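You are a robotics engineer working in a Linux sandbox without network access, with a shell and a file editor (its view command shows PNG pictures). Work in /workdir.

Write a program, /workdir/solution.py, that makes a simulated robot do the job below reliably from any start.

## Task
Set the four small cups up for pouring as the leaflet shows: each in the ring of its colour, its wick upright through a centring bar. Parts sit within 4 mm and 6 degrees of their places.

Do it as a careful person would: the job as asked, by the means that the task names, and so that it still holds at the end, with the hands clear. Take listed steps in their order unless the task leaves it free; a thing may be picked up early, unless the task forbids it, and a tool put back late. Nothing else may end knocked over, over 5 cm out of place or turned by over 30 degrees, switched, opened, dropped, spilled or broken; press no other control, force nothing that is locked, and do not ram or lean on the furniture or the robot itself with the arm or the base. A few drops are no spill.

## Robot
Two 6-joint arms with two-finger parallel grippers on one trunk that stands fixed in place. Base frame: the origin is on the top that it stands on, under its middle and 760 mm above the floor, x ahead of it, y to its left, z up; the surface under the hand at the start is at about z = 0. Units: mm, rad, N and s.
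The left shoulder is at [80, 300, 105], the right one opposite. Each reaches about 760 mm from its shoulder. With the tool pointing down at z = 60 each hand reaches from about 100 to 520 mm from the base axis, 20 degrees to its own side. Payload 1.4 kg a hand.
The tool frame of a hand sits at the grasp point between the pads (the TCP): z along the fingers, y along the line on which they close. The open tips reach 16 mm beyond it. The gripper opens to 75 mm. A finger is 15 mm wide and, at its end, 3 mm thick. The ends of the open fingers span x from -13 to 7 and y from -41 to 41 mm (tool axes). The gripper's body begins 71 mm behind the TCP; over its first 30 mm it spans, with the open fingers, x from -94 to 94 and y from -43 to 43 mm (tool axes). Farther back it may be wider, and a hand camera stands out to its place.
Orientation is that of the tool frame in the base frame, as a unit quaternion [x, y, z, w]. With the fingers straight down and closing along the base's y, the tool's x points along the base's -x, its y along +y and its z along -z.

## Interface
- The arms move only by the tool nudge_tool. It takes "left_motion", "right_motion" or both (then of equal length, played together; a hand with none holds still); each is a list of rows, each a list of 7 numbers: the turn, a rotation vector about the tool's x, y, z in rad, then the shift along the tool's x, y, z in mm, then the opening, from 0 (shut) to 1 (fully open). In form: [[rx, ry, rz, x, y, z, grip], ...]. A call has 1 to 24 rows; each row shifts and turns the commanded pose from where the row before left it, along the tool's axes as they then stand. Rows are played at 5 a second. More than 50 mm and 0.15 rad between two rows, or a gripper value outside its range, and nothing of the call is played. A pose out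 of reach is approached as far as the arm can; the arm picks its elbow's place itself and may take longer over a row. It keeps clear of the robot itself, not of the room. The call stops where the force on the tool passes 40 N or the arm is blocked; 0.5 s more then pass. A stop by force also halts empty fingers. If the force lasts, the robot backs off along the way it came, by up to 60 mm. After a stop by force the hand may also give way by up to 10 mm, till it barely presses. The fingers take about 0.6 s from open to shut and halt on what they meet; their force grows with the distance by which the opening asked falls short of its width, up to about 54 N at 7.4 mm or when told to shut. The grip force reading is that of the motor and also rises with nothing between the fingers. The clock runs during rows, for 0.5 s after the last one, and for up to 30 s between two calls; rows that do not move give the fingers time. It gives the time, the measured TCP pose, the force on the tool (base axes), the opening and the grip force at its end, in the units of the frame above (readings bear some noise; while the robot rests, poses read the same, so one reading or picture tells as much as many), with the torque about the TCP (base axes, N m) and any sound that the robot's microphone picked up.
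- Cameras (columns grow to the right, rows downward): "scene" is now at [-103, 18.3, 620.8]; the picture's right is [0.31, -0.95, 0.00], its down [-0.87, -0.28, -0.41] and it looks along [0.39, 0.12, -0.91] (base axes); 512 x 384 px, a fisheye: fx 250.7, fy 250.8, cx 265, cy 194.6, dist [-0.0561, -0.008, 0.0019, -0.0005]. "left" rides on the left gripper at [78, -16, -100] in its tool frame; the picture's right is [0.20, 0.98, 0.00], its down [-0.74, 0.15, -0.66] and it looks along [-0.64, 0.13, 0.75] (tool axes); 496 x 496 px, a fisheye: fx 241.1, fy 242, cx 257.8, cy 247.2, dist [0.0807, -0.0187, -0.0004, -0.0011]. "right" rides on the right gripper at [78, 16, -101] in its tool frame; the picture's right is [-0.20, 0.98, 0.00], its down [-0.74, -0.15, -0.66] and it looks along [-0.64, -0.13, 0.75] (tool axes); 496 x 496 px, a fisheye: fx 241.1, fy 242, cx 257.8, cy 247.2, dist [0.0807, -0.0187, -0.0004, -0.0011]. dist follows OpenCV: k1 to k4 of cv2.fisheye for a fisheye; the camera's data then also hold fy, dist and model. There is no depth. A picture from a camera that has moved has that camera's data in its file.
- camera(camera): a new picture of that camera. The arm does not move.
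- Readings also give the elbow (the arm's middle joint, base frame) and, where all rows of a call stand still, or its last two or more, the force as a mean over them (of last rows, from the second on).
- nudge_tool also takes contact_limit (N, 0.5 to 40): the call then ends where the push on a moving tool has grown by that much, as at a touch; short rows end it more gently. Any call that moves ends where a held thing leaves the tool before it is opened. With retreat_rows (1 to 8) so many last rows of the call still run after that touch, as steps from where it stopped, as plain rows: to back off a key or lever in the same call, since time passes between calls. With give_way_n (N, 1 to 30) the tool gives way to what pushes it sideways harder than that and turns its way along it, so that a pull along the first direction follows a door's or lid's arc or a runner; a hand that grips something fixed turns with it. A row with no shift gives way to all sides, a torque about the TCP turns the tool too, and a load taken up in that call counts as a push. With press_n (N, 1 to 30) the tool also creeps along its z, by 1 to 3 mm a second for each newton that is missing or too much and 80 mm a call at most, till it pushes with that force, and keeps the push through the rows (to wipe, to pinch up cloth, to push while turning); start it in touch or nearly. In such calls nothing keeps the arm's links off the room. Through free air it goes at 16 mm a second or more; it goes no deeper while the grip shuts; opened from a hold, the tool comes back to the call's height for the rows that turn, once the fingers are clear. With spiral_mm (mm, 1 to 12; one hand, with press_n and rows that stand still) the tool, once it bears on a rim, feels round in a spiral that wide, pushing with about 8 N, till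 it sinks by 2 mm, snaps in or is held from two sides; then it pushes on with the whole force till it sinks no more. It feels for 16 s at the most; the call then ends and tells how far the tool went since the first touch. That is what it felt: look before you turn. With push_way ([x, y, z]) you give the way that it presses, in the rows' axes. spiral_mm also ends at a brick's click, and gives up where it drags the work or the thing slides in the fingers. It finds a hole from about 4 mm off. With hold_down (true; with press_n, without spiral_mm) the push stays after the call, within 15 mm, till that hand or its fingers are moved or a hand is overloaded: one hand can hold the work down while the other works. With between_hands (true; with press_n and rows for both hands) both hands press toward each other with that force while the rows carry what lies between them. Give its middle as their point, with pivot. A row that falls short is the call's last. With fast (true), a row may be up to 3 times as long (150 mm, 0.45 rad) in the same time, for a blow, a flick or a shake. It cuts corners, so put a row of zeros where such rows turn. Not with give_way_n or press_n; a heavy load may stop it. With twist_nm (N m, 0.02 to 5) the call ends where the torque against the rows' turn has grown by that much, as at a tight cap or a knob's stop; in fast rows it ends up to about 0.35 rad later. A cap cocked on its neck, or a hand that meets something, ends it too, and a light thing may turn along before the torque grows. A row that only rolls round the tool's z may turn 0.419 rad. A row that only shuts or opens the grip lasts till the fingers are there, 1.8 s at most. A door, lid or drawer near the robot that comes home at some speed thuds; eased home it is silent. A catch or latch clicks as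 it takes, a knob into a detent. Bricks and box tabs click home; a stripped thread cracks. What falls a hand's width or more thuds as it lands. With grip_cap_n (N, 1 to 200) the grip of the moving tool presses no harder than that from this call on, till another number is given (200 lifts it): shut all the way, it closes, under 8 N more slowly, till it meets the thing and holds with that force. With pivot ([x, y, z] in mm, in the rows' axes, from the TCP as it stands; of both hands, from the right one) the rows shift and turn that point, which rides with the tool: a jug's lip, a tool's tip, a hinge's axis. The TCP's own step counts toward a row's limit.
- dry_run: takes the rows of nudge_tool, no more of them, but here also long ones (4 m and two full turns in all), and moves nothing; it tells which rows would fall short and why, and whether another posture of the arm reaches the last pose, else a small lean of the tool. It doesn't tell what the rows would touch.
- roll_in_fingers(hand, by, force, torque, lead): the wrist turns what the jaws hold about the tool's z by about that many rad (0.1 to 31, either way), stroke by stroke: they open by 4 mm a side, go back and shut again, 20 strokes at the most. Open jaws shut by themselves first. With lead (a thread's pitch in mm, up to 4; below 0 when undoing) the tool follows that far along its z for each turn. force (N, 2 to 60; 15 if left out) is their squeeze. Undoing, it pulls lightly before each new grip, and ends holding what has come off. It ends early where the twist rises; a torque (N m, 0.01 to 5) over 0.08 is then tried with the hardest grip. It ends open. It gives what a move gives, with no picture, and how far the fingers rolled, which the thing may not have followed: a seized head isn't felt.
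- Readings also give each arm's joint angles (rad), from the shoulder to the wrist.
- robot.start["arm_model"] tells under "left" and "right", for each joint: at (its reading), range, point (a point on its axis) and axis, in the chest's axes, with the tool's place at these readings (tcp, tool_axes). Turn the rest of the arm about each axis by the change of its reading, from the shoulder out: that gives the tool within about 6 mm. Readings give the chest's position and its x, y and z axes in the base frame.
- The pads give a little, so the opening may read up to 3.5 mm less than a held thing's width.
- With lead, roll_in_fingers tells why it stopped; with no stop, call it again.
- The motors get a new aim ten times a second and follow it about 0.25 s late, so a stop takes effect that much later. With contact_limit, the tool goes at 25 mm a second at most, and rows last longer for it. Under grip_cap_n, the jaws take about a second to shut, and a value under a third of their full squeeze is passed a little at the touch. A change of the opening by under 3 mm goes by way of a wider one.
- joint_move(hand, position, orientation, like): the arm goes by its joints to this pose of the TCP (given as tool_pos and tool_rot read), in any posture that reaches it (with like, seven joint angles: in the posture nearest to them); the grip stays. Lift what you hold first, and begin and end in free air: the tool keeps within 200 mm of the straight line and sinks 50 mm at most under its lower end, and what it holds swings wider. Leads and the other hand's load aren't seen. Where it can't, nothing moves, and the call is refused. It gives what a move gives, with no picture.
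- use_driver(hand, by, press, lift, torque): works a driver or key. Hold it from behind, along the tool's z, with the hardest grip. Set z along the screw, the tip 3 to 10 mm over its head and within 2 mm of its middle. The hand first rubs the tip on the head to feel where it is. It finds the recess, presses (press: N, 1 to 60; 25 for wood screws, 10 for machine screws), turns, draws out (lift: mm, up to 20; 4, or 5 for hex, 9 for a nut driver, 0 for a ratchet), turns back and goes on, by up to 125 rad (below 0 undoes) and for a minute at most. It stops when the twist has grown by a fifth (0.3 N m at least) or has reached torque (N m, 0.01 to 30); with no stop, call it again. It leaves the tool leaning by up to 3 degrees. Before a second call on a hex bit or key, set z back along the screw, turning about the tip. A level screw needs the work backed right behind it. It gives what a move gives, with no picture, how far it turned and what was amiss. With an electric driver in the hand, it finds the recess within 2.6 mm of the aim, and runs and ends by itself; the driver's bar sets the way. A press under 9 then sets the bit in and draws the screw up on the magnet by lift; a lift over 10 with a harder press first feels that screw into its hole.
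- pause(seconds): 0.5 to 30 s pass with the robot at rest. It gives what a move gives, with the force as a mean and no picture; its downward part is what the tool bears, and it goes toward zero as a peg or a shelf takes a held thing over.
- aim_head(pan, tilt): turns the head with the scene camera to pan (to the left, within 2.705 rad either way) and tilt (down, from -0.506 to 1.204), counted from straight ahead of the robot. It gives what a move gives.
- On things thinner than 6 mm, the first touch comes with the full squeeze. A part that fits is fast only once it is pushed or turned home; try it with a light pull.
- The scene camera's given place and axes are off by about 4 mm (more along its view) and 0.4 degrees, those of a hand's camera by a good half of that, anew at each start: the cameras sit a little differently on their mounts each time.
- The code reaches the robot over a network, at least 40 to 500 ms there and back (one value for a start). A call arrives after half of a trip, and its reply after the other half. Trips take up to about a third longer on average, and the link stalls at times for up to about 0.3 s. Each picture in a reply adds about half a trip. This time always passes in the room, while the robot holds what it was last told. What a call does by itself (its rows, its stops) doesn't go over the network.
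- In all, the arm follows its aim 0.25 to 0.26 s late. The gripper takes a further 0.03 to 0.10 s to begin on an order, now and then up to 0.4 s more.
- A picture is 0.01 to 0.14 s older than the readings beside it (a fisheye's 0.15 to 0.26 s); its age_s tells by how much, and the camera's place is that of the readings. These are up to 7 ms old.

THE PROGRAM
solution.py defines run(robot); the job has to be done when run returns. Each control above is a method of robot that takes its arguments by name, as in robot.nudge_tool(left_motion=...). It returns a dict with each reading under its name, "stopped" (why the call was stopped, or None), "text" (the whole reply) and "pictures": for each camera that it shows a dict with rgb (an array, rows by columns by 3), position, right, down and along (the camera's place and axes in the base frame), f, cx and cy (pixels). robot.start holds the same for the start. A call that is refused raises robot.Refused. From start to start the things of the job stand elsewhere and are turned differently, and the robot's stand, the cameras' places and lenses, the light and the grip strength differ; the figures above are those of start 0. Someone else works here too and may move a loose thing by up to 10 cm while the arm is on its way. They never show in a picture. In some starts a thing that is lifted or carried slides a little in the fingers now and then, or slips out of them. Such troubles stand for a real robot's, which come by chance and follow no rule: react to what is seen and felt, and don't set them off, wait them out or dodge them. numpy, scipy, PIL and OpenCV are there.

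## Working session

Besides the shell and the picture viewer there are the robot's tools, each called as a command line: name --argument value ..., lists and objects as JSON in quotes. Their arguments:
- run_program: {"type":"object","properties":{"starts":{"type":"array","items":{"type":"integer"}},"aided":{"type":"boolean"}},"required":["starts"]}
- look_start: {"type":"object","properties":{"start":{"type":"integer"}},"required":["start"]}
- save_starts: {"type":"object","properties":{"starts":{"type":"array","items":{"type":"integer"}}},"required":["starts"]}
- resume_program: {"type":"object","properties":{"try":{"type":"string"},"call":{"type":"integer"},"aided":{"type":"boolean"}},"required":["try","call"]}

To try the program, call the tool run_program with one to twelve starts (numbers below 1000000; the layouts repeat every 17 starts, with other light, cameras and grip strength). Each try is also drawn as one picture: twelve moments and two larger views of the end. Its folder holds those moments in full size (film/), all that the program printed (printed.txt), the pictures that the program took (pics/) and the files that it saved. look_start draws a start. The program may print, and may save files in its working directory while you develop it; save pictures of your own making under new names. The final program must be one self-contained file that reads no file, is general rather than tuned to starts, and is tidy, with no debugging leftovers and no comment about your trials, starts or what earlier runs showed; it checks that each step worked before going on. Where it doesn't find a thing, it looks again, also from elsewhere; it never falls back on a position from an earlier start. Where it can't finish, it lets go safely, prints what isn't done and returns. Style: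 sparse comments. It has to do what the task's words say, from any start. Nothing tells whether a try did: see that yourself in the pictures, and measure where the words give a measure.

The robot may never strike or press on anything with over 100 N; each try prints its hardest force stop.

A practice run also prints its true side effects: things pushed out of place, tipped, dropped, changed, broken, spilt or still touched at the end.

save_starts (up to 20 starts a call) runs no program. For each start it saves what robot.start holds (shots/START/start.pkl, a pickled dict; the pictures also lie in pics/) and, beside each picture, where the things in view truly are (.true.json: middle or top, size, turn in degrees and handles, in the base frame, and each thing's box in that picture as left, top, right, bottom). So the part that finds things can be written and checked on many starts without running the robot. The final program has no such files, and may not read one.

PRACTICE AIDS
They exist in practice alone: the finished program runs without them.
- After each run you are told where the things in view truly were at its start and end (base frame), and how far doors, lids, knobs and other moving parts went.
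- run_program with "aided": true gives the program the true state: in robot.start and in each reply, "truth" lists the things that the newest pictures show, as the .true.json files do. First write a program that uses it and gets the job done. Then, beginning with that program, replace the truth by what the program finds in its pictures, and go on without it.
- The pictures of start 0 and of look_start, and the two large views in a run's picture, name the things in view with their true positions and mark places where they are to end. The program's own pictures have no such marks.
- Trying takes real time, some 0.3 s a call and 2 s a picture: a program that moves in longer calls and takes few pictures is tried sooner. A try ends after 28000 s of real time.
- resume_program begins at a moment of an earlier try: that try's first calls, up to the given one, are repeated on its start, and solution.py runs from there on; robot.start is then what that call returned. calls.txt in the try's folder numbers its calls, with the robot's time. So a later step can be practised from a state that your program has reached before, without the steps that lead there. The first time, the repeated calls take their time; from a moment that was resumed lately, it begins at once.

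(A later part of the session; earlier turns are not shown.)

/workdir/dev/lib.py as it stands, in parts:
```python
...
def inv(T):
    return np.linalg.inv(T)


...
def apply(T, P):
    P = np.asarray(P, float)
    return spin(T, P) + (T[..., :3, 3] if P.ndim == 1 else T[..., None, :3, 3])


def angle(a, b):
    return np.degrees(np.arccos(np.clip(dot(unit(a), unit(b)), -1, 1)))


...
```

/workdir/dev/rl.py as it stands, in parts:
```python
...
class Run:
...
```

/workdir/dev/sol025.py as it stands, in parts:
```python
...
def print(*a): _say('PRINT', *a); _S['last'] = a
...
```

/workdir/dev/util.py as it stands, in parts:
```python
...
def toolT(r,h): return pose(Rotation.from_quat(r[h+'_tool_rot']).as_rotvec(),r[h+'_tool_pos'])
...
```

```bash
cd /workdir/dev; cat tr.sh; ./tr.sh 025_start211 340 480 190 | head -150
```

```text
#!/bin/bash
# tr.sh run from to : compact trace (only the thing being handled)
awk -F'[][ ]+' -v a=$2 -v b=$3 '$2>=a && $2<=b' /workdir/runs/$1/trace.txt | awk '/FETCH/{n=$0; sub(/.*FETCH /,"",n); sub(/ .*/,"",n)} !/ track / || index($0," track " n " ")' | grep -v "search.*False\|DELIVER" | sed -E 's/\[ +/[/g; s/ +/ /g; s/ yaw -?[0-9.]+$//; s/true tilt/tt/; s/ final=False//' | cut -c1-${4:-175}
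[341 638] grip 19 w 25.2 f 0.2
[343 642] grip 75 w 75.1 f 0.1
[344 642] jig True sup 0.70 seen 0.55 at [269.6 -171.7 27.9] tilt 1 yaw -87 | err [1.6 -2.7 -0.1] tt 0
[344 642] judge bar1 True blue 1 in jig [0.5 -0.5 2.1] sup 0.90 seen 1.00
[344 642] => ring blue in jig [47.6 46.5 43. ]
[344 642] FETCH bar3 -> pink right c0.4 [43.4 -513.7 19.3] lean 0 j6 90 j7 -40 m0.51 at [35.2 -505. 7.3] tilt 0 yaw 133 | err [-3.8 -9. 1.3] tt 0
[347 650] level 5.6 sup 0.77 seen 0.54
[347 650] track bar3 True sup 0.75 seen 1.00 at [33.8 -505.8 8.7] tilt 0 yaw 134 | err [-5.2 -9.8 2.7] tt 0
[349 653] level 7.9 sup 0.70 seen 0.41
[349 653] track bar3 True sup 0.71 seen 1.00 at [34.1 -505. 7.3] tilt 0 yaw 134 | err [-4.9 -9. 1.3] tt 0
[349 653] approached right c0.4 [42.4 -513.7 19.3] lean 0 j6 90 j7 -41 m0.51
[350 655] aimed [-0.7 -0.3 -0.9]
[353 659] aimed [0.9 0.4 2.7]
[354 662] grip 0 w 15.7 f 18.6
[356 664] feel sup 0.53 0.42 0.51 0.53 0.53 0.67 0.66 w 15.7 seat [16.7 0.6 15.4] z [-1.4 -3.5 -99.9] at [31.7 -504.6 42.4] tilt 0 yaw -46 | err [-4.3 -5.6 6.4] tt 1
[359 671] feel sup 0.48 0.36 0.36 0.36 0.37 0.48 0.46 0.11 0.30 0.27 0.34 0.37 0.34 0.27 0.19 0.20 0.28 0.48 0.46 0.21 0.39 0.46 0.47 0.47 0.47 0.38 0.33 0.27 w 15.7 seat [16.5 0.6 16.2] z [
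[359 671] jig True sup 0.69 seen 0.44 at [270.4 -172.9 28.6] tilt 1 yaw -87 | err [2.4 -3.9 0.6] tt 0
[361 674] feel sup 0.65 0.43 0.52 0.53 0.55 0.65 0.64 w 15.7 seat [16.4 0.5 16.6] z [1.2 -2.8 -100. ] at [228.4 -221.2 111.2] tilt 1 yaw 93 | err [0.4 -5.2 0.2] tt 2
[361 674] jig True sup 0.69 seen 0.40 at [270.4 -171.9 29.1] tilt 1 yaw -87 | err [2.4 -2.9 1.1] tt 0
[361 674] approached right c0.3 [225.5 -205.7 86.1] lean 1 j6 91 j7 -52 m0.32 final=True
[362 675] aimed [0.3 0.4 -1.5]
[364 678] feel sup 0.62 0.44 0.42 0.49 0.52 0.63 0.62 w 15.7 seat [15.8 0.2 17.4] z [1.7 -2.8 -99.9] at [227.4 -220.9 82. ] tilt 1 yaw 93 | err [0.4 -3.9 0. ] tt 2
[364 678] jig True sup 0.68 seen 0.37 at [269.3 -172.2 29.5] tilt 1 yaw -87 | err [1.3 -3.2 1.5] tt 0
[367 681] aimed [-0.1 -0. -0.3]
[369 684] grip 19 w 24.7 f 0.1
[371 688] grip 75 w 74.6 f 0.0
[372 688] jig True sup 0.58 seen 0.52 at [269. -173.5 28.7] tilt 1 yaw -87 | err [1. -4.5 0.7] tt 0
[372 688] track bar3 False sup 0.23 seen 1.00 at [225.1 -223.4 75.6] tilt 1 yaw -87 | err [1.1 -35.4 0.6] tt 35
[372 688] judge bar3 False None 1 in jig [0. 0. 0.] sup 0.23 seen 1.00
[378 707] jig True sup 0.56 seen 0.53 at [268.3 -172.4 27.9] tilt 1 yaw -88 | err [0.3 -3.4 -0.1] tt 0
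[378 707] track bar3 False sup 0.23 seen 0.96 at [223.9 -221.5 75.1] tilt 1 yaw -88 | err [-0.1 -33.5 0.1] tt 35
[378 707] judge bar3 False None 2 in jig [0. 0. 0.] sup 0.23 seen 0.96
[381 714] jig True sup 0.49 seen 0.46 at [268.1 -175.9 27.4] tilt 1 yaw -88 | err [0.1 -6.9 -0.6] tt 0
[381 714] track bar3 False sup 0.27 seen 1.00 at [223.9 -224.4 75.5] tilt 1 yaw -88 | err [-0.1 -36.4 0.5] tt 35
[381 714] judge bar3 False None 3 in jig [0. 0. 0.] sup 0.27 seen 1.00
[381 714] => ring None in jig [47. -47. 40.9]
[381 714] EXPLORE ['bar3']
[383 719] level 1.5 sup 0.65 seen 0.87
[383 719] search bar3 True at [232.5 -207.7 81.1] tilt 7 yaw 121 | err [8.5 -19.7 6.1] tt 35
[385 723] jig True sup 0.55 seen 0.51 at [270.1 -170.5 27.7] tilt 1 yaw -87 | err [2.1 -1.5 -0.3] tt 0
[385 723] track bar3 True sup 0.45 seen 0.98 at [233. -204.1 77.7] tilt 0 yaw 121 | err [9. -16.1 2.7] tt 35
[385 723] judge bar3 False None 1 in jig [-15.2 7.7 2.6] sup 0.45 seen 0.98
[388 730] jig True sup 0.59 seen 0.45 at [267.8 -175. 25.8] tilt 1 yaw -88 | err [-0.2 -6. -2.2] tt 0
[388 730] track bar3 False sup 0.32 seen 0.96 at [230.4 -208. 76. ] tilt 0 yaw 121 | err [6.4 -20. 1. ] tt 35
[388 730] judge bar3 False None 2 in jig [-15.2 7.7 2.6] sup 0.32 seen 0.96
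[391 738] jig True sup 0.52 seen 0.59 at [269.4 -171.2 27.4] tilt 1 yaw -87 | err [1.4 -2.2 -0.6] tt 0
[391 738] track bar3 False sup 0.25 seen 0.91 at [232. -204.6 77.4] tilt 0 yaw 121 | err [8. -16.6 2.4] tt 35
[391 738] judge bar3 False None 3 in jig [-15.2 7.7 2.6] sup 0.25 seen 0.91
[391 738] EXPLORE ['bar3']
[393 740] level 2.8 sup 0.74 seen 0.86
[395 743] level 1.7 sup 0.82 seen 0.84
[395 743] search bar3 True at [222.4 -189.7 78. ] tilt 0 yaw 113 | err [-1.6 -1.7 3. ] tt 35
[397 750] jig True sup 0.59 seen 0.54 at [270.1 -173.5 26.3] tilt 1 yaw -88 | err [2.1 -4.5 -1.7] tt 0
[397 750] judge wick0 False pink 1 in jig [-0.1 0.2 -0. ] sup 0.59 seen 0.54
[397 750] judge pink cup False None 1 in jig [0.2 1.7 -0.4] sup 0.23 seen 0.76
[399 754] jig True sup 0.65 seen 0.43 at [269.3 -173.1 30.5] tilt 1 yaw -87 | err [1.3 -4.1 2.5] tt 0
[399 754] judge wick0 False pink 2 in jig [-0.1 0.2 -0. ] sup 0.65 seen 0.43
[399 754] judge pink cup False None 2 in jig [0.2 1.7 -0.4] sup 0.22 seen 0.68
[401 759] jig True sup 0.67 seen 0.54 at [269.8 -173.6 27.4] tilt 1 yaw -88 | err [1.8 -4.6 -0.6] tt 0
[401 759] judge wick0 False pink 3 in jig [-0.1 0.2 -0. ] sup 0.67 seen 0.54
[401 759] judge pink cup False None 3 in jig [0.2 1.7 -0.4] sup 0.19 seen 0.65
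[404 768] jig True sup 0.61 seen 0.38 at [269. -173.6 30.6] tilt 1 yaw -88 | err [1. -4.6 2.6] tt 0
[404 768] judge wick0 False None 4 in jig [-0.1 0.2 -0. ] sup 0.24 seen 1.00
[404 768] judge pink cup False None 4 in jig [0.2 1.7 -0.4] sup 0.17 seen 0.69
[407 778] jig True sup 0.64 seen 0.57 at [268.4 -174.2 27.9] tilt 1 yaw -88 | err [0.4 -5.2 -0.1] tt 0
[407 778] judge wick0 False None 4 in jig [-0.1 0.2 -0. ] sup 0.25 seen 0.85
[407 778] judge pink cup False None 4 in jig [0.2 1.7 -0.4] sup 0.15 seen 0.71
[409 783] jig True sup 0.60 seen 0.44 at [269.8 -172.3 30.1] tilt 1 yaw -87 | err [1.8 -3.3 2.1] tt 0
[409 783] judge wick0 False None 4 in jig [-0.1 0.2 -0. ] sup 0.23 seen 0.85
[409 783] judge pink cup False None 4 in jig [0.2 1.7 -0.4] sup 0.21 seen 0.66
[409 783] EXPLORE ['pink cup']
[411 786] level 2.3 sup 0.63 seen 0.79
[414 790] level 5.8 sup 0.70 seen 0.92
[417 794] level 3.5 sup 0.61 seen 0.46
[420 799] level 0.7 sup 0.83 seen 0.57
[426 812] level 1.7 sup 0.72 seen 0.98
[430 820] level 6.4 sup 0.82 seen 0.53
[430 820] END cpu 76.26246456
```

```bash
cd /workdir/dev; cat x59.py | head -30; python x59.py 025_start211 right 356 373 'small casting cup' | cut -c1-260; rm -f m.png; python rl.py 025_start211 361 364 372 378
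```

```text
"""truth of the thing nearest the busy tool, call by call"""
from rl import *
r=Run(sys.argv[1]); hand=sys.argv[2]; a,b=map(int,sys.argv[3:5]); name=sys.argv[5] if len(sys.argv)>5 else 'wick centring bar'
for n,(c,k,rep) in enumerate(r.calls,1):
    if not a<=n<=b or c!='nudge_tool': continue
    T=toolT(rep,hand); xs=[x for x in rep.get('truth') or [] if x['name']==name]
    x=min(xs,key=lambda x:np.linalg.norm(np.array(x['centre'])-T[:3,3])) if xs else None
    print(n,len(k[hand+'_motion']),'tool',T[:3,3].round(1),'jaw slant',round(90-angle(T[:3,1],Z)),'lean',round(angle(T[:3,2],-Z)),'w',rep[hand+'_width'],'F',np.round(rep[hand+'_ft_force']),'|',x and (x['centre'],x['yaw'],x['tilt']))
357 24 tool [ 230.5 -216.6  168.8] jaw slant -6 lean 8 w 15.7 F [ 0.  1. -3.] | ([225.0, -218.0, 41.0], 123.0, 0)
358 3 tool [ 219.9 -203.   173.6] jaw slant -6 lean 8 w 15.7 F [ 2. -1. -2.] | ([225.0, -218.0, 41.0], 123.0, 0)
360 5 tool [ 222.7 -201.5  120.6] jaw slant 0 lean 2 w 15.7 F [-0. -0.  2.] | ([225.0, -218.0, 41.0], 123.0, 0)
362 3 tool [ 219.9 -203.9  123.7] jaw slant 0 lean 1 w 15.7 F [ 0. -0. -3.] | ([225.0, -218.0, 41.0], 123.0, 0)
363 9 tool [ 221.2 -201.7   92.3] jaw slant 0 lean 1 w 15.7 F [ 0. -0.  2.] | ([225.0, -218.0, 41.0], 123.0, 0)
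365 3 tool [ 219.  -204.8   93.7] jaw slant 0 lean 1 w 15.7 F [3. 3. 1.] | ([225.0, -218.0, 41.0], 123.0, 0)
366 3 tool [ 218.5 -204.8   91.9] jaw slant 1 lean 1 w 15.7 F [-2. -2. -2.] | ([225.0, -218.0, 41.0], 123.0, 0)
367 3 tool [ 218.3 -204.1   93.8] jaw slant 0 lean 1 w 15.7 F [ 1. -0. -2.] | ([225.0, -218.0, 41.0], 123.0, 0)
368 4 tool [ 218.6 -202.2   84.6] jaw slant 0 lean 1 w 15.7 F [-0. -0.  3.] | ([225.0, -218.0, 41.0], 123.0, 0)
369 6 tool [ 218.7 -201.3   83.9] jaw slant 0 lean 1 w 24.7 F [ 0. -1.  3.] | ([224.0, -209.0, 48.0], 130.0, 33)
370 9 tool [ 218.1 -202.1  142.4] jaw slant 0 lean 1 w 24.7 F [-2. -1. -2.] | ([225.0, -208.0, 48.0], 132.0, 35)
371 1 tool [ 217.6 -202.7  142.5] jaw slant 1 lean 1 w 74.6 F [-2. -2. -2.] | ([225.0, -208.0, 48.0], 132.0, 35)
373 24 tool [ 186.1 -499.3  195.8] jaw slant -1 lean 16 w 74.6 F [-2.  3. -4.] | ([225.0, -208.0, 48.0], 132.0, 35)
```

View /workdir/dev/m.png

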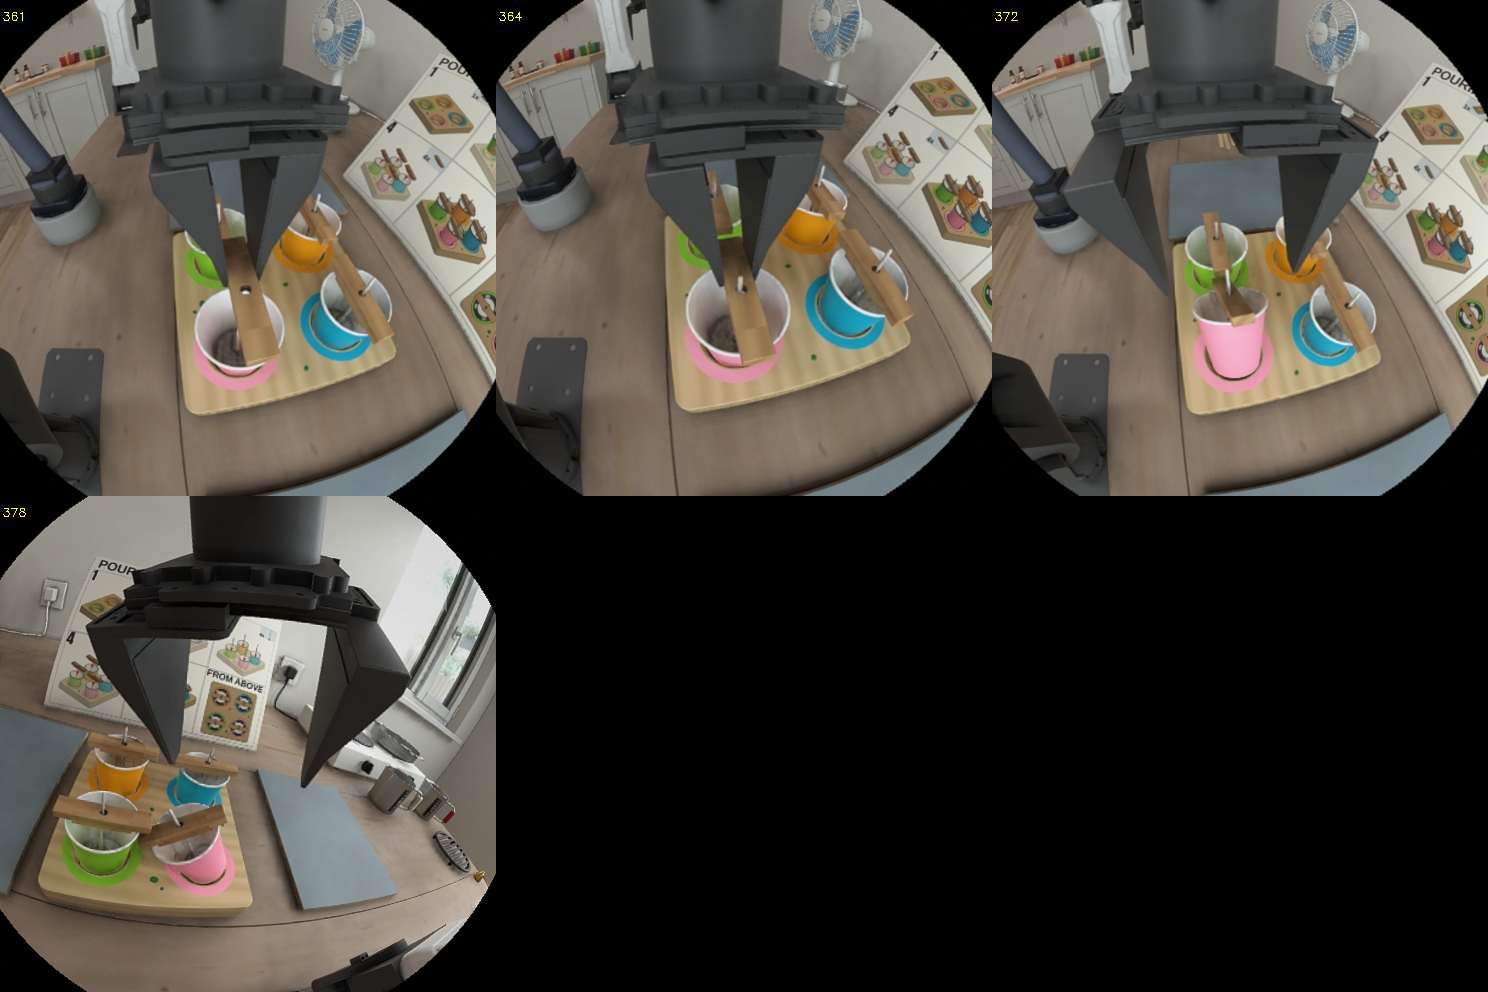

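```bash
cd /workdir/dev; python x59.py 025_start211 right 362 373 'wick centring bar' | cut -c1-260;  python x59.py 025_start211 right 362 373 'short waxed wick' | cut -c1-260; cat rl.py; grep -n "^36[3-9]\|^37[0-1]" ../runs/025_start211/calls.txt | cut -c1-300
```

```text
362 3 tool [ 219.9 -203.9  123.7] jaw slant 0 lean 1 w 15.7 F [ 0. -0. -3.] | ([226.0, -219.0, 113.0], 93.0, 2)
363 9 tool [ 221.2 -201.7   92.3] jaw slant 0 lean 1 w 15.7 F [ 0. -0.  2.] | ([227.0, -217.0, 82.0], 93.0, 2)
365 3 tool [ 219.  -204.8   93.7] jaw slant 0 lean 1 w 15.7 F [3. 3. 1.] | ([225.0, -220.0, 83.0], 94.0, 2)
366 3 tool [ 218.5 -204.8   91.9] jaw slant 1 lean 1 w 15.7 F [-2. -2. -2.] | ([225.0, -220.0, 82.0], 94.0, 1)
367 3 tool [ 218.3 -204.1   93.8] jaw slant 0 lean 1 w 15.7 F [ 1. -0. -2.] | ([224.0, -219.0, 83.0], 94.0, 2)
368 4 tool [ 218.6 -202.2   84.6] jaw slant 0 lean 1 w 15.7 F [-0. -0.  3.] | ([224.0, -218.0, 75.0], 93.0, 2)
369 6 tool [ 218.7 -201.3   83.9] jaw slant 0 lean 1 w 24.7 F [ 0. -1.  3.] | ([224.0, -190.0, 76.0], 98.0, 33)
370 9 tool [ 218.1 -202.1  142.4] jaw slant 0 lean 1 w 24.7 F [-2. -1. -2.] | ([224.0, -188.0, 75.0], 99.0, 35)
371 1 tool [ 217.6 -202.7  142.5] jaw slant 1 lean 1 w 74.6 F [-2. -2. -2.] | ([224.0, -188.0, 75.0], 99.0, 35)
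373 24 tool [ 186.1 -499.3  195.8] jaw slant -1 lean 16 w 74.6 F [-2.  3. -4.] | ([224.0, -188.0, 75.0], 99.0, 35)
362 3 tool [ 219.9 -203.9  123.7] jaw slant 0 lean 1 w 15.7 F [ 0. -0. -3.] | ([224.0, -218.0, 57.0], -25.0, 0)
363 9 tool [ 221.2 -201.7   92.3] jaw slant 0 lean 1 w 15.7 F [ 0. -0.  2.] | ([225.0, -218.0, 57.0], -25.0, 1)
365 3 tool [ 219.  -204.8   93.7] jaw slant 0 lean 1 w 15.7 F [3. 3. 1.] | ([224.0, -218.0, 57.0], -25.0, 0)
366 3 tool [ 218.5 -204.8   91.9] jaw slant 1 lean 1 w 15.7 F [-2. -2. -2.] | ([224.0, -218.0, 57.0], -25.0, 0)
367 3 tool [ 218.3 -204.1   93.8] jaw slant 0 lean 1 w 15.7 F [ 1. -0. -2.] | ([224.0, -218.0, 57.0], -25.0, 0)
368 4 tool [ 218.6 -202.2   84.6] jaw slant 0 lean 1 w 15.7 F [-0. -0.  3.] | ([224.0, -218.0, 57.0], -25.0, 0)
369 6 tool [ 218.7 -201.3   83.9] jaw slant 0 lean 1 w 24.7 F [ 0. -1.  3.] | ([224.0, -198.0, 60.0], -13.0, 31)
370 9 tool [ 218.1 -202.1  142.4] jaw slant 0 lean 1 w 24.7 F [-2. -1. -2.] | ([224.0, -196.0, 59.0], -12.0, 33)
371 1 tool [ 217.6 -202.7  142.5] jaw slant 1 lean 1 w 74.6 F [-2. -2. -2.] | ([224.0, -196.0, 59.0], -12.0, 33)
373 24 tool [ 186.1 -499.3  195.8] jaw slant -1 lean 16 w 74.6 F [-2.  3. -4.] | ([224.0, -196.0, 59.0], -12.0, 33)
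from util import *
import os
class Run:
    def __init__(s,name):
        s.dir=glob.glob(f'/workdir/runs/{name}')[0]; s.L=pickle.load(open(s.dir+'/log.pkl','rb'))
        s.calls=s.L['calls']; s.looks={l['n']:l for l in s.L['looks']}; s.start=s.L['start']
        s.files=dict(zip([i+1 for i,c in enumerate(s.calls) if c[0]=='camera'],sorted(glob.glob(s.dir+'/pics/*.png'))[3:]))
    def pic(s,n):
        name,k,r=s.calls[n-1]; c=k['camera']; p=dict(r['pictures'][c])
        p['rgb']=cv2.imread(s.files[n])[...,::-1].copy(); return p
    def views(s,n):
        l=s.looks[n]
        if l['hand']=='scene':
            v=View(s.pic(n),l['T']); R=type('R',(),dict(start=s.start))
            return v,v.without([P for h,q in zip(HANDS,l['joints']) for P in Arm(R,h).outline(q)])
        v=View(s.pic(n),l['tool']@l['mount'])
        return v,v.without([apply(l['tool'],P) for P in hand_parts(l['hand'],l['width'])[:4]],3)
    def world(s,n):
        l=s.looks[n] if n else s.L['end']; W=World([Chain(s.start,h).base for h in HANDS]); W.jig.T=l['jig']; W.floor=l.get('floor',l['boards'][0][2,3]-9)
        for T in l['boards']: b=Board(); b.T=T.copy(); W.boards.append(b)
        for t,x in zip(W.loose,l['loose']): t.T,t.sure,t.ring=x[:3]
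        W.held=None if l['held'] is None else W.loose[l['held']]
        W.clutter=np.float32(s.L['clutter'])*15; W.depth=CELL*cv2.distanceTransform(np.uint8(W.clutter>0),cv2.DIST_L2,3)
        return W
    def state(s,n):
        '''world right after look n, and the arms'''
        nxt=min([m for m in s.looks if m>n],default=0); W=s.world(nxt); R=type('R',(),dict(start=s.start)); arms=[Arm(R,h) for h in HANDS]; arms[0].other,arms[1].other=arms[1],arms[0]
        for a in arms:
            own=[x for x in s.looks.values() if x['hand']==a.hand]; a.errors,a.mount=own[-1]['errors'],own[-1]['mount']
            x=[x for x in own if x['n']<=n][-1]; a.reading,a.command,a.width=x['reading'],x['command'],x['width']
        return W,arms,(s.looks[nxt] if nxt else s.L['end'])['seat']
    def img(s,n):
        im=s.pic(n)['rgb']; return label(np.ascontiguousarray(im[::-1,::-1] if im.shape[0]==496 else im),str(n),20)
if __name__=='__main__':
    r=Run(sys.argv[1]); ns=list(map(int,sys.argv[2:])); mont([r.img(n) for n in ns],min(len(ns),3),'/workdir/dev/m.png',1 if len(ns)<7 else .8)
363:363 677.5 s nudge_tool
364:364 677.5 s camera
365:365 679.0 s nudge_tool
366:366 680.2 s nudge_tool
367:367 681.4 s nudge_tool
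368:368 682.7 s nudge_tool
369:369 684.5 s nudge_tool
370:370 686.9 s nudge_tool
371:371 688.1 s nudge_tool
```

```bash
cd /workdir/dev; ls ../runs | sed 's/_start.*//' | sort | uniq -c | tail -12; cat > x82.py <<'E'
"""bar releases over cups: seat and what happened to the cup"""
from rl import *
rows=[]
for d in sorted(sum([glob.glob(f'/workdir/runs/{p}') for p in sys.argv[1:]],[])):
    if not os.path.exists(d+'/log.pkl'): continue
    r=Run(os.path.basename(d))
    for n,(c,k,rep) in enumerate(r.calls,1):
        if c!='nudge_tool': continue
        hand='left' if 'left_motion' in k else 'right'; m=np.array(k[hand+'_motion'])
        if not (len(m)==6 and np.abs(m[:,:6]).max()==0 and 17<m[0,6]*75<22): continue
        prev=r.calls[n-2][2]; T=toolT(rep,hand)
        def near(rep,name):
            xs=[x for x in rep.get('truth') or [] if x['name']==name]
            return min(xs,key=lambda x:np.linalg.norm(np.array(x['centre'])-T[:3,3])) if xs else None
        b0,c0=near(prev,'wick centring bar'),near(prev,'small casting cup')
        if not b0 or not c0 or b0['centre'][2]<70: continue
        after=r.calls[n][2]; b1,c1,c2=near(after,'wick centring bar'),near(rep,'small casting cup'),near(after,'small casting cup')
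        lk=r.looks[min(m for m in r.looks if m>n)]; S=lk['seat']
        tips=apply(inv(S),np.array([[-3,0,16],[7,0,16],[-13,0,6.]]))
        rows.append((tips[0,0]*np.sign(S[0,0]),d[-12:],n,hand[0],'seat',S[:3,3].round(1),'pitch',round(angle(S[:3,2],-Z)),'tipz',tips[:2,2].round(1),'barz',b0['centre'][2],'cup tilt',c0['tilt'],c1['tilt'],c2['tilt'],'bar moved',np.round(np.array(b1['centre'])-b0['centre']),'dz',round(T[2,3]-toolT(prev,hand)[2,3],1)))
rows.sort(key=lambda r:r[0])
print(len(rows)); print(np.histogram([r[0] for r in rows],np.arange(-40,41,5)))
for r in rows:
    if r[0]<-12 or r[0]>12 or max(r[13:16])>1 or np.abs(r[17][:2]).max()>2: print(round(r[0],1),*r[1:])
E
timeout 550 python x82.py '021*' '022*' '023*' '025*'
```

```text
      4 014
      4 015
      8 016
     12 017
      3 018
     12 019
     12 020
     10 021
      1 022
      8 023
      8 024
     12 025
124
(array([ 1,  1,  3, 37, 69, 11,  0,  0,  0,  2,  0,  0,  0,  0,  0,  0]), array([-40, -35, -30, -25, -20, -15, -10,  -5,   0,   5,  10,  15,  20,  25,  30,  35,  40]))
-35.9 025_start217 554 l seat [32.9  0.2 17. ] pitch 2 tipz [0.9 0.9] barz 77.0 cup tilt 1 0 0 bar moved [ 0.  3. -2.] dz -1.5
-34.3 025_start205 297 r seat [31.3  0.5 15.4] pitch 2 tipz [ 0.2 -0. ] barz 73.0 cup tilt 0 1 0 bar moved [ 0. -1.  2.] dz 0.1
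-29.3 021_start197 492 r seat [26.5  0.  12.7] pitch 15 tipz [4.4 1.8] barz 77.0 cup tilt 1 0 0 bar moved [ 1. -3. -2.] dz -1.2
-29.1 021_start191 540 r seat [25.3  0.3  7.1] pitch 29 tipz [6.  1.1] barz 75.0 cup tilt 1 11 0 bar moved [-1. -3.  0.] dz -1.6
-25.9 021_start202 393 r seat [22.8  0.5 19.8] pitch 2 tipz [3.2 3.4] barz 75.0 cup tilt 1 0 0 bar moved [-1.  3.  0.] dz -1.6
-24.7 025_start208 487 r seat [21.1 -0.3  9.4] pitch 25 tipz [ 4.2 -0. ] barz 75.0 cup tilt 0 5 0 bar moved [ 0. -1.  0.] dz -1.1
-24.1 025_start206 528 l seat [21.3 -0.  12.4] pitch 19 tipz [4.6 1.3] barz 75.0 cup tilt 1 3 0 bar moved [ 0. -1.  0.] dz -0.5
-23.7 025_start205 375 r seat [19.9  0.2  7.1] pitch 36 tipz [6.2 0.3] barz 75.0 cup tilt 0 2 0 bar moved [2. 1. 0.] dz -0.6
-23.7 025_start219 433 r seat [20.5 -0.1 20. ] pitch 3 tipz [2.6 3.2] barz 76.0 cup tilt 0 0 0 bar moved [1. 2. 1.] dz -1.2
-23.5 025_start217 654 r seat [19.9 -0.5  9.4] pitch 26 tipz [ 4.3 -0.1] barz 77.0 cup tilt 2 0 0 bar moved [-2. -4. -2.] dz -0.5
-23.2 021_start194 393 r seat [20.2  0.3 15.4] pitch 2 tipz [ 0.3 -0.1] barz 75.0 cup tilt 0 1 0 bar moved [1. 0. 0.] dz -0.8
-23.0 021_start188 391 r seat [19.2 -0.1  7.5] pitch 36 tipz [6.3 0.4] barz 74.0 cup tilt 0 2 0 bar moved [-1.  0.  1.] dz -1.2
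-22.6 021_start194 365 r seat [19.   0.5 23.5] pitch 6 tipz [5.4 6.4] barz 75.0 cup tilt 1 0 0 bar moved [ 1. -1.  0.] dz -1.9
-22.5 025_start217 405 r seat [19.5 -0.6 10.6] pitch 27 tipz [5.4 0.8] barz 77.0 cup tilt 0 0 0 bar moved [0. 0. 0.] dz -1.0
-22.5 023_start190 387 r seat [19.4 -0.4  8.1] pitch 38 tipz [7.5 1.4] barz 76.0 cup tilt 0 0 0 bar moved [ 1.  1. -1.] dz -1.4
-22.5 023_start198 382 l seat [19.3 -0.5 13.4] pitch 7 tipz [-0.  -1.2] barz 73.0 cup tilt 1 1 0 bar moved [-1.  2.  4.] dz -1.5
-22.3 023_start184 416 r seat [19.   0.3  9.3] pitch 31 tipz [5.4 0.4] barz 76.0 cup tilt 1 2 0 bar moved [ 0. -2. -1.] dz -0.6
-22.3 023_start184 385 r seat [19.1 -0.2  9.7] pitch 29 tipz [5.4 0.5] barz 75.0 cup tilt 0 1 0 bar moved [0. 1. 0.] dz -0.4
-22.1 025_start206 491 r seat [18.7 -0.2  9.4] pitch 31 tipz [5.4 0.3] barz 76.0 cup tilt 0 0 0 bar moved [ 0.  0. -1.] dz -0.4
-22.0 021_start189 346 r seat [19.4 -0.2 10.7] pitch 31 tipz [6.9 1.8] barz 75.0 cup tilt 0 0 0 bar moved [0. 0. 0.] dz -1.9
-22.0 025_start216 371 r seat [19.   0.  10.4] pitch 28 tipz [5.6 0.8] barz 76.0 cup tilt 3 1 0 bar moved [-1. -3. -1.] dz -2.4
-22.0 023_start195 390 l seat [19.7 -0.5 13.6] pitch 22 tipz [6.1 2.4] barz 74.0 cup tilt 1 2 0 bar moved [-3.  0.  2.] dz -1.6
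-22.0 023_start198 438 r seat [18.8 -0.1  9.4] pitch 32 tipz [5.9 0.6] barz 75.0 cup tilt 0 0 0 bar moved [0. 0. 0.] dz 0.1
-21.7 025_start206 554 r seat [18.1 -0.3  8.2] pitch 35 tipz [5.8 0. ] barz 75.0 cup tilt 0 1 0 bar moved [0. 0. 0.] dz -2.0
-21.6 025_start219 464 r seat [17.6 -0.2  6.8] pitch 41 tipz [ 6.4 -0.1] barz 75.0 cup tilt 0 0 0 bar moved [0. 0. 0.] dz -1.7
-21.3 023_start190 440 r seat [18.1 -0.4 12.1] pitch 16 tipz [ 2.2 -0.6] barz 79.0 cup tilt 0 0 0 bar moved [ 0. -1. -4.] dz -0.8
-21.2 025_start213 801 r seat [18.1 -0.1  9.1] pitch 35 tipz [6.5 0.7] barz 74.0 cup tilt 0 0 0 bar moved [0. 0. 1.] dz -0.5
-21.2 021_start189 402 r seat [19.5 -0.3  9.7] pitch 41 tipz [9.8 3.3] barz 75.0 cup tilt 0 0 0 bar moved [0. 0. 0.] dz -1.1
-21.2 021_start194 301 r seat [17.7  0.4 11.3] pitch 13 tipz [ 0.  -2.2] barz 75.0 cup tilt 0 1 0 bar moved [1. 0. 0.] dz -1.2
-21.1 025_start209 384 l seat [18.3 -0.9 15.3] pitch 9 tipz [2.5 1. ] barz 75.0 cup tilt 1 0 0 bar moved [1. 0. 0.] dz -1.1
-20.8 025_start217 364 r seat [17.6 -0.5 10.8] pitch 26 tipz [4.5 0.1] barz 78.0 cup tilt 0 0 0 bar moved [ 0.  0. -1.] dz -1.1
-20.7 023_start198 410 l seat [17.4 -0.5 12.3] pitch 11 tipz [ 0.2 -1.7] barz 73.0 cup tilt 0 5 0 bar moved [0. 0. 2.] dz -1.8
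-20.7 021_start196 387 r seat [17.5 -0.1  9.1] pitch 36 tipz [6.3 0.5] barz 74.0 cup tilt 0 0 0 bar moved [-1.  1.  1.] dz -0.4
-20.7 025_start211 341 r seat [17.9 -0.1 14.4] pitch 15 tipz [3.7 1.2] barz 75.0 cup tilt 2 0 0 bar moved [1. 3. 0.] dz -1.9
-20.6 021_start202 432 r seat [15.6  0.7  6.5] pitch 36 tipz [ 3.3 -2.6] barz 75.0 cup tilt 0 0 0 bar moved [0. 1. 0.] dz -1.0
-20.5 025_start208 295 r seat [17.5 -0.1 14.7] pitch 3 tipz [-0.4 -0.8] barz 76.0 cup tilt 1 5 0 bar moved [-1.  3. -1.] dz -1.7
-20.5 021_start192 318 l seat [17.6  0.1 15.2] pitch 9 tipz [2.5 0.9] barz 76.0 cup tilt 0 3 0 bar moved [ 0. -2. -1.] dz -0.7
-20.4 023_start203 489 r seat [17.1 -0.  12.3] pitch 10 tipz [-0.2 -1.9] barz 76.0 cup tilt 1 2 0 bar moved [ 0.  0. -1.] dz -1.0
-20.3 025_start217 513 r seat [17.3 -0.5 12.9] pitch 16 tipz [ 2.7 -0.1] barz 75.0 cup tilt 2 1 0 bar moved [-1. -3.  0.] dz -1.1
-20.1 021_start196 320 r seat [17.   0.3 12.7] pitch 16 tipz [ 2.4 -0.4] barz 75.0 cup tilt 0 1 0 bar moved [2. 1. 0.] dz -1.2
-20.0 025_start211 282 r seat [17.1  0.2 15.2] pitch 7 tipz [1.8 0.5] barz 76.0 cup tilt 0 4 0 bar moved [ 0.  3. -1.] dz -2.4
-20.0 021_start196 351 r seat [17.5  0.1 16.9] pitch 10 tipz [4.4 2.7] barz 76.0 cup tilt 2 2 0 bar moved [ 1.  2. -1.] dz -1.4
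-19.9 021_start202 371 r seat [16.9  0.3 15.9] pitch 2 tipz [0.3 0.1] barz 75.0 cup tilt 0 1 0 bar moved [0. 0. 0.] dz -0.4
-19.9 023_start195 334 r seat [17.  -0.4  9.7] pitch 36 tipz [6.5 0.7] barz 77.0 cup tilt 0 0 0 bar moved [ 0.  1. -2.] dz -2.2
-19.9 025_start208 380 r seat [16.9 -0.1 15.9] pitch 5 tipz [1.5 0.7] barz 75.0 cup tilt 0 4 0 bar moved [-2.  1.  0.] dz -2.0
-19.8 025_start214 444 r seat [16.5 -0.2 11.5] pitch 21 tipz [ 2.8 -0.8] barz 75.0 cup tilt 0 3 0 bar moved [1. 1. 0.] dz -0.3
-19.8 023_start195 500 r seat [17.3 -0.2 14.2] pitch 19 tipz [4.8 1.6] barz 76.0 cup tilt 0 0 0 bar moved [0. 1. 1.] dz -0.3
-19.7 023_start193 318 r seat [16.7 -0.2 16.7] pitch 1 tipz [1.1 0.9] barz 77.0 cup tilt 0 0 0 bar moved [-1. -1. -2.] dz -1.6
-19.4 023_start193 344 r seat [16.7 -0.3 16.3] pitch 8 tipz [3.1 1.7] barz 75.0 cup tilt 0 1 0 bar moved [2. 3. 1.] dz -0.6
-19.3 021_start197 361 l seat [16.3 -0.1 15.3] pitch 6 tipz [1.2 0.2] barz 74.0 cup tilt 1 1 0 bar moved [-1. -1.  1.] dz -1.5
-19.1 023_start193 421 r seat [16.4 -0.2 16.2] pitch 8 tipz [3.  1.6] barz 76.0 cup tilt 0 0 0 bar moved [ 1.  2. -1.] dz -0.9
-19.0 021_start188 311 r seat [16.   0.  14.9] pitch 5 tipz [ 0.7 -0.2] barz 74.0 cup tilt 0 3 0 bar moved [0. 2. 1.] dz -2.2
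-19.0 021_start192 384 r seat [16.2 -0.1 14.9] pitch 12 tipz [2.8 0.8] barz 73.0 cup tilt 1 5 0 bar moved [-1.  1.  2.] dz -3.6
-18.9 021_start202 346 r seat [15.8  0.7 18.5] pitch 6 tipz [0.6 1.6] barz 74.0 cup tilt 1 2 0 bar moved [0. 3. 1.] dz -1.2
-18.9 025_start210 413 r seat [16.1 -0.1 15.5] pitch 10 tipz [2.8 1.1] barz 74.0 cup tilt 0 4 0 bar moved [2. 0. 1.] dz -1.9
-18.9 021_start188 335 r seat [15.8  0.  14. ] pitch 11 tipz [ 1.7 -0.3] barz 76.0 cup tilt 0 1 0 bar moved [ 0.  1. -1.] dz -1.0
-18.9 025_start211 369 r seat [15.8  0.2 17.4] pitch 2 tipz [1.  1.2] barz 75.0 cup tilt 0 33 35 bar moved [ 0. 30.  0.] dz -0.7
-18.8 025_start216 306 l seat [15.8  0.1 12.7] pitch 20 tipz [ 3.4 -0.1] barz 76.0 cup tilt 0 0 0 bar moved [ 0.  0. -1.] dz -0.2
-18.8 023_start198 495 l seat [16.  -0.6 14.3] pitch 16 tipz [3.5 0.8] barz 74.0 cup tilt 0 0 0 bar moved [0. 0. 1.] dz -1.0
-18.7 023_start187 387 r seat [16.  -0.1 18. ] pitch 7 tipz [4.2 3. ] barz 75.0 cup tilt 0 2 0 bar moved [0. 1. 0.] dz -2.7
-18.6 021_start189 310 l seat [15.5 -0.1 14.4] pitch 3 tipz [-0.6 -1.1] barz 73.0 cup tilt 2 3 0 bar moved [ 0. -2.  2.] dz -1.2
-18.5 025_start213 772 r seat [15.5 -0.3 17.3] pitch 1 tipz [1.3 1.3] barz 73.0 cup tilt 1 2 0 bar moved [1. 3. 2.] dz -1.5
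-18.5 023_start186 519 r seat [15.6  0.2 14.1] pitch 15 tipz [3.1 0.4] barz 76.0 cup tilt 0 1 0 bar moved [ 1.  1. -1.] dz -2.3
-18.4 023_start184 321 l seat [15.3  0.1 13.9] pitch 7 tipz [ 0.1 -1.1] barz 74.0 cup tilt 2 2 0 bar moved [0. 3. 1.] dz -1.4
-18.4 025_start210 491 r seat [15.4  0.3 18.1] pitch 1 tipz [2.2 2.1] barz 74.0 cup tilt 1 1 0 bar moved [1. 1. 1.] dz -2.2
-18.2 021_start192 416 r seat [15.2  0.  13.3] pitch 17 tipz [ 2.7 -0.2] barz 76.0 cup tilt 2 0 0 bar moved [ 0. -2. -1.] dz -0.4
-18.1 025_start216 337 r seat [15.2 -0.2 13.9] pitch 16 tipz [2.8 0.2] barz 75.0 cup tilt 0 0 0 bar moved [0. 0. 0.] dz -0.1
-18.1 025_start205 349 r seat [15.5  0.  15.2] pitch 15 tipz [4.  1.4] barz 73.0 cup tilt 0 2 0 bar moved [0. 0. 2.] dz -0.8
-18.0 023_start195 298 l seat [15.  -0.7 13.8] pitch 11 tipz [ 1.2 -0.7] barz 75.0 cup tilt 0 1 0 bar moved [-2.  0.  0.] dz -1.3
-18.0 025_start213 303 r seat [15.  -0.  15.2] pitch 2 tipz [-0.3 -0.6] barz 74.0 cup tilt 1 23 23 bar moved [-1. 22.  4.] dz -1.9
-18.0 025_start220 537 r seat [10.9 -0.5 29.7] pitch 22 tipz [ 7.5 11.2] barz 76.0 cup tilt 2 0 0 bar moved [ 0. -3. -1.] dz -1.7
-18.0 021_start187 411 l seat [14.9 -0.8 15.2] pitch 2 tipz [-0.7 -0.8] barz 73.0 cup tilt 0 3 0 bar moved [0. 1. 2.] dz -1.8
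-17.9 021_start191 482 r seat [14.9  0.4 16.3] pitch 2 tipz [0.7 0.5] barz 75.0 cup tilt 1 3 0 bar moved [1. 0. 0.] dz -2.1
-17.9 025_start219 333 r seat [14.9 -0.  16.7] pitch 1 tipz [0.7 0.7] barz 75.0 cup tilt 1 4 0 bar moved [ 0. -2.  0.] dz -1.0
-17.9 025_start210 357 r seat [14.9  0.1 16. ] pitch 1 tipz [-0.  0.] barz 75.0 cup tilt 3 2 0 bar moved [1. 4. 0.] dz -3.1
-17.8 025_start214 355 r seat [14.8  0.1 14.1] pitch 11 tipz [ 1.7 -0.3] barz 75.0 cup tilt 0 0 0 bar moved [0. 1. 0.] dz 0.0
-17.7 021_start197 431 r seat [14.7  0.4 14.2] pitch 11 tipz [ 1.7 -0.3] barz 77.0 cup tilt 0 0 0 bar moved [ 0.  0. -2.] dz 0.1
-17.7 025_start214 313 l seat [14.5 -0.2 13.4] pitch 7 tipz [-0.5 -1.7] barz 74.0 cup tilt 1 2 0 bar moved [ 0. -2.  1.] dz -2.1
-17.7 023_start195 463 l seat [14.9 -0.4 16.7] pitch 8 tipz [3.1 1.7] barz 77.0 cup tilt 0 0 0 bar moved [ 0. -1.  0.] dz -2.8
-17.5 021_start189 372 l seat [15.1 -0.1 14.7] pitch 19 tipz [4.8 1.5] barz 74.0 cup tilt 0 0 0 bar moved [ 0. -1.  1.] dz -1.2
-17.5 023_start190 419 r seat [14.6 -0.4 15.4] pitch 11 tipz [2.7 0.8] barz 74.0 cup tilt 0 0 0 bar moved [0. 0. 1.] dz -0.5
-17.5 023_start190 354 l seat [15.  -0.1 17.2] pitch 11 tipz [4.5 2.7] barz 74.0 cup tilt 0 0 0 bar moved [0. 0. 1.] dz -1.1
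-17.4 025_start205 323 r seat [14.5  0.2 14.4] pitch 11 tipz [ 1.8 -0.1] barz 75.0 cup tilt 2 0 0 bar moved [ 1. -2.  0.] dz 0.0
-17.3 025_start220 447 r seat [14.4 -0.  13.1] pitch 20 tipz [ 3.3 -0.2] barz 74.0 cup tilt 0 1 0 bar moved [ 0. -1.  1.] dz -1.3
-17.3 025_start213 743 r seat [14.5 -0.3 14.9] pitch 15 tipz [3.3 0.8] barz 75.0 cup tilt 1 0 0 bar moved [-1.  2.  1.] dz -1.3
-17.2 021_start187 505 r seat [14.4  0.1 14.4] pitch 16 tipz [3.1 0.4] barz 78.0 cup tilt 1 0 0 bar moved [ 0. -1. -3.] dz -0.5
-17.2 025_start219 304 r seat [14.2  0.  16.1] pitch 0 tipz [0.1 0.1] barz 76.0 cup tilt 3 1 0 bar moved [ 2.  4. -1.] dz -1.8
-17.1 023_start186 585 r seat [14.1  0.2 15.8] pitch 1 tipz [ 0.1 -0.1] barz 76.0 cup tilt 1 2 0 bar moved [ 0.  3. -1.] dz -2.2
-17.0 023_start203 410 r seat [14.3 -0.  16.2] pitch 10 tipz [3.1 1.4] barz 75.0 cup tilt 1 0 0 bar moved [0. 2. 0.] dz 0.0
-16.7 023_start187 334 l seat [13.7 -0.3 16.4] pitch 1 tipz [0.4 0.4] barz 76.0 cup tilt 1 1 0 bar moved [ 1. -2. -1.] dz -2.1
-16.7 025_start206 449 l seat [13.7 -0.4 15.6] pitch 2 tipz [ 0.  -0.3] barz 74.0 cup tilt 0 1 0 bar moved [ 1. -2.  1.] dz -1.9
-16.7 021_start188 364 r seat [13.7 -0.  16.2] pitch 1 tipz [0.2 0.2] barz 76.0 cup tilt 1 0 0 bar moved [ 1.  4. -1.] dz -3.1
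-16.6 021_start191 510 r seat [13.7  0.2 17.1] pitch 5 tipz [2.5 1.6] barz 74.0 cup tilt 0 0 0 bar moved [3. 2. 1.] dz -0.9
-16.6 025_start216 550 r seat [13.7 -0.3 15.5] pitch 10 tipz [2.6 0.8] barz 77.0 cup tilt 0 0 0 bar moved [ 1.  0. -1.] dz -0.4
-16.4 025_start208 458 r seat [13.4 -0.1 15.3] pitch 5 tipz [ 0.7 -0.2] barz 75.0 cup tilt 0 0 0 bar moved [0. 1. 0.] dz -1.2
-16.4 023_start187 412 r seat [13.9 -0.  15.7] pitch 16 tipz [4.2 1.5] barz 75.0 cup tilt 0 0 0 bar moved [0. 0. 0.] dz -0.6
-16.4 025_start209 505 r seat [13.5 -0.4 14.3] pitch 16 tipz [2.8 0.1] barz 76.0 cup tilt 0 0 0 bar moved [ 0.  0. -1.] dz 0.4
-16.4 025_start214 414 l seat [13.6  0.  14.8] pitch 14 tipz [2.9 0.5] barz 73.0 cup tilt 2 1 0 bar moved [0. 3. 4.] dz -1.7
-16.3 021_start187 473 r seat [13.5  0.2 15.7] pitch 11 tipz [2.9 1. ] barz 74.0 cup tilt 0 0 0 bar moved [0. 0. 1.] dz -3.6
-16.2 025_start213 717 r seat [13.2 -0.1 16.4] pitch 0 tipz [0.3 0.4] barz 75.0 cup tilt 0 0 0 bar moved [0. 1. 0.] dz -0.6
-16.0 023_start187 358 l seat [13.9  0.1 19.7] pitch 9 tipz [6.4 4.8] barz 75.0 cup tilt 1 0 0 bar moved [0. 1. 0.] dz -0.5
-15.9 025_start210 325 r seat [12.9  0.2 18. ] pitch 2 tipz [1.5 1.8] barz 76.0 cup tilt 2 1 0 bar moved [ 1.  3. -1.] dz -2.6
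-15.9 025_start208 348 r seat [12.9 -0.2 15.1] pitch 6 tipz [ 0.6 -0.4] barz 74.0 cup tilt 0 0 0 bar moved [0. 0. 1.] dz -2.2
-15.9 021_start191 388 r seat [12.9  0.1 17.6] pitch 1 tipz [1.8 1.7] barz 77.0 cup tilt 1 0 0 bar moved [-1.  4. -2.] dz -2.1
-15.8 025_start209 470 r seat [13.1 -0.2 16.4] pitch 10 tipz [3.2 1.5] barz 75.0 cup tilt 1 1 0 bar moved [0. 2. 0.] dz -0.7
-15.5 025_start210 384 r seat [12.3  0.3 18.1] pitch 6 tipz [0.6 1.6] barz 73.0 cup tilt 1 1 0 bar moved [2. 3. 2.] dz -1.5
-15.5 025_start219 406 r seat [12.5  0.1 16.2] pitch 2 tipz [-0.1  0.1] barz 73.0 cup tilt 0 1 0 bar moved [0. 2. 2.] dz -1.4
-15.4 021_start196 295 r seat [12.6 -0.  18.2] pitch 5 tipz [3.4 2.6] barz 73.0 cup tilt 0 0 0 bar moved [0. 0. 2.] dz -2.0
-15.3 025_start211 309 r seat [12.1  0.3 18.9] pitch 4 tipz [1.8 2.5] barz 76.0 cup tilt 1 0 0 bar moved [ 1. -1. -1.] dz -2.1
-15.2 023_start184 359 r seat [13.1  0.  14.6] pitch 24 tipz [5.4 1.3] barz 76.0 cup tilt 1 0 0 bar moved [ 0.  2. -1.] dz -5.2
-15.2 023_start203 446 r seat [11.9 -0.  19.1] pitch 5 tipz [1.7 2.6] barz 75.0 cup tilt 0 1 0 bar moved [-2.  0.  0.] dz -1.0
-14.3 025_start220 481 r seat [11.  -0.4 19.3] pitch 6 tipz [1.8 2.8] barz 75.0 cup tilt 3 1 0 bar moved [1. 4. 0.] dz -3.5
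-14.3 023_start186 487 l seat [11.3 -0.9 15.6] pitch 4 tipz [ 0.5 -0.1] barz 72.0 cup tilt 2 1 0 bar moved [ 0. -1.  3.] dz -2.7
-14.0 023_start186 551 r seat [10.4  0.2 21. ] pitch 10 tipz [2.5 4.3] barz 76.0 cup tilt 1 0 0 bar moved [ 0.  2. -1.] dz -1.2
-13.9 023_start193 491 r seat [10.7 -0.1 18.6] pitch 6 tipz [1.2 2.2] barz 77.0 cup tilt 2 0 0 bar moved [ 0.  2. -2.] dz -1.0
-13.6 025_start209 438 l seat [10.  -0.8 20.4] pitch 11 tipz [1.8 3.7] barz 75.0 cup tilt 0 0 0 bar moved [1. 0. 0.] dz -0.9
-13.4 021_start194 323 r seat [10.4  0.2 16.4] pitch 2 tipz [0.1 0.4] barz 75.0 cup tilt 0 0 0 bar moved [0. 0. 0.] dz -1.6
-13.3 025_start217 477 l seat [10.  -0.2 19.7] pitch 4 tipz [2.7 3.4] barz 75.0 cup tilt 1 0 0 bar moved [-1. -1.  2.] dz -2.6
-12.7 021_start192 350 l seat [ 9.6 -0.5 17.8] pitch 8 tipz [0.  1.4] barz 74.0 cup tilt 1 0 0 bar moved [ 0. -1.  1.] dz -1.7
-12.2 023_start193 462 r seat [ 9.8  0.1 18.9] pitch 8 tipz [4.7 3.2] barz 74.0 cup tilt 1 0 0 bar moved [0. 0. 1.] dz -1.8
```

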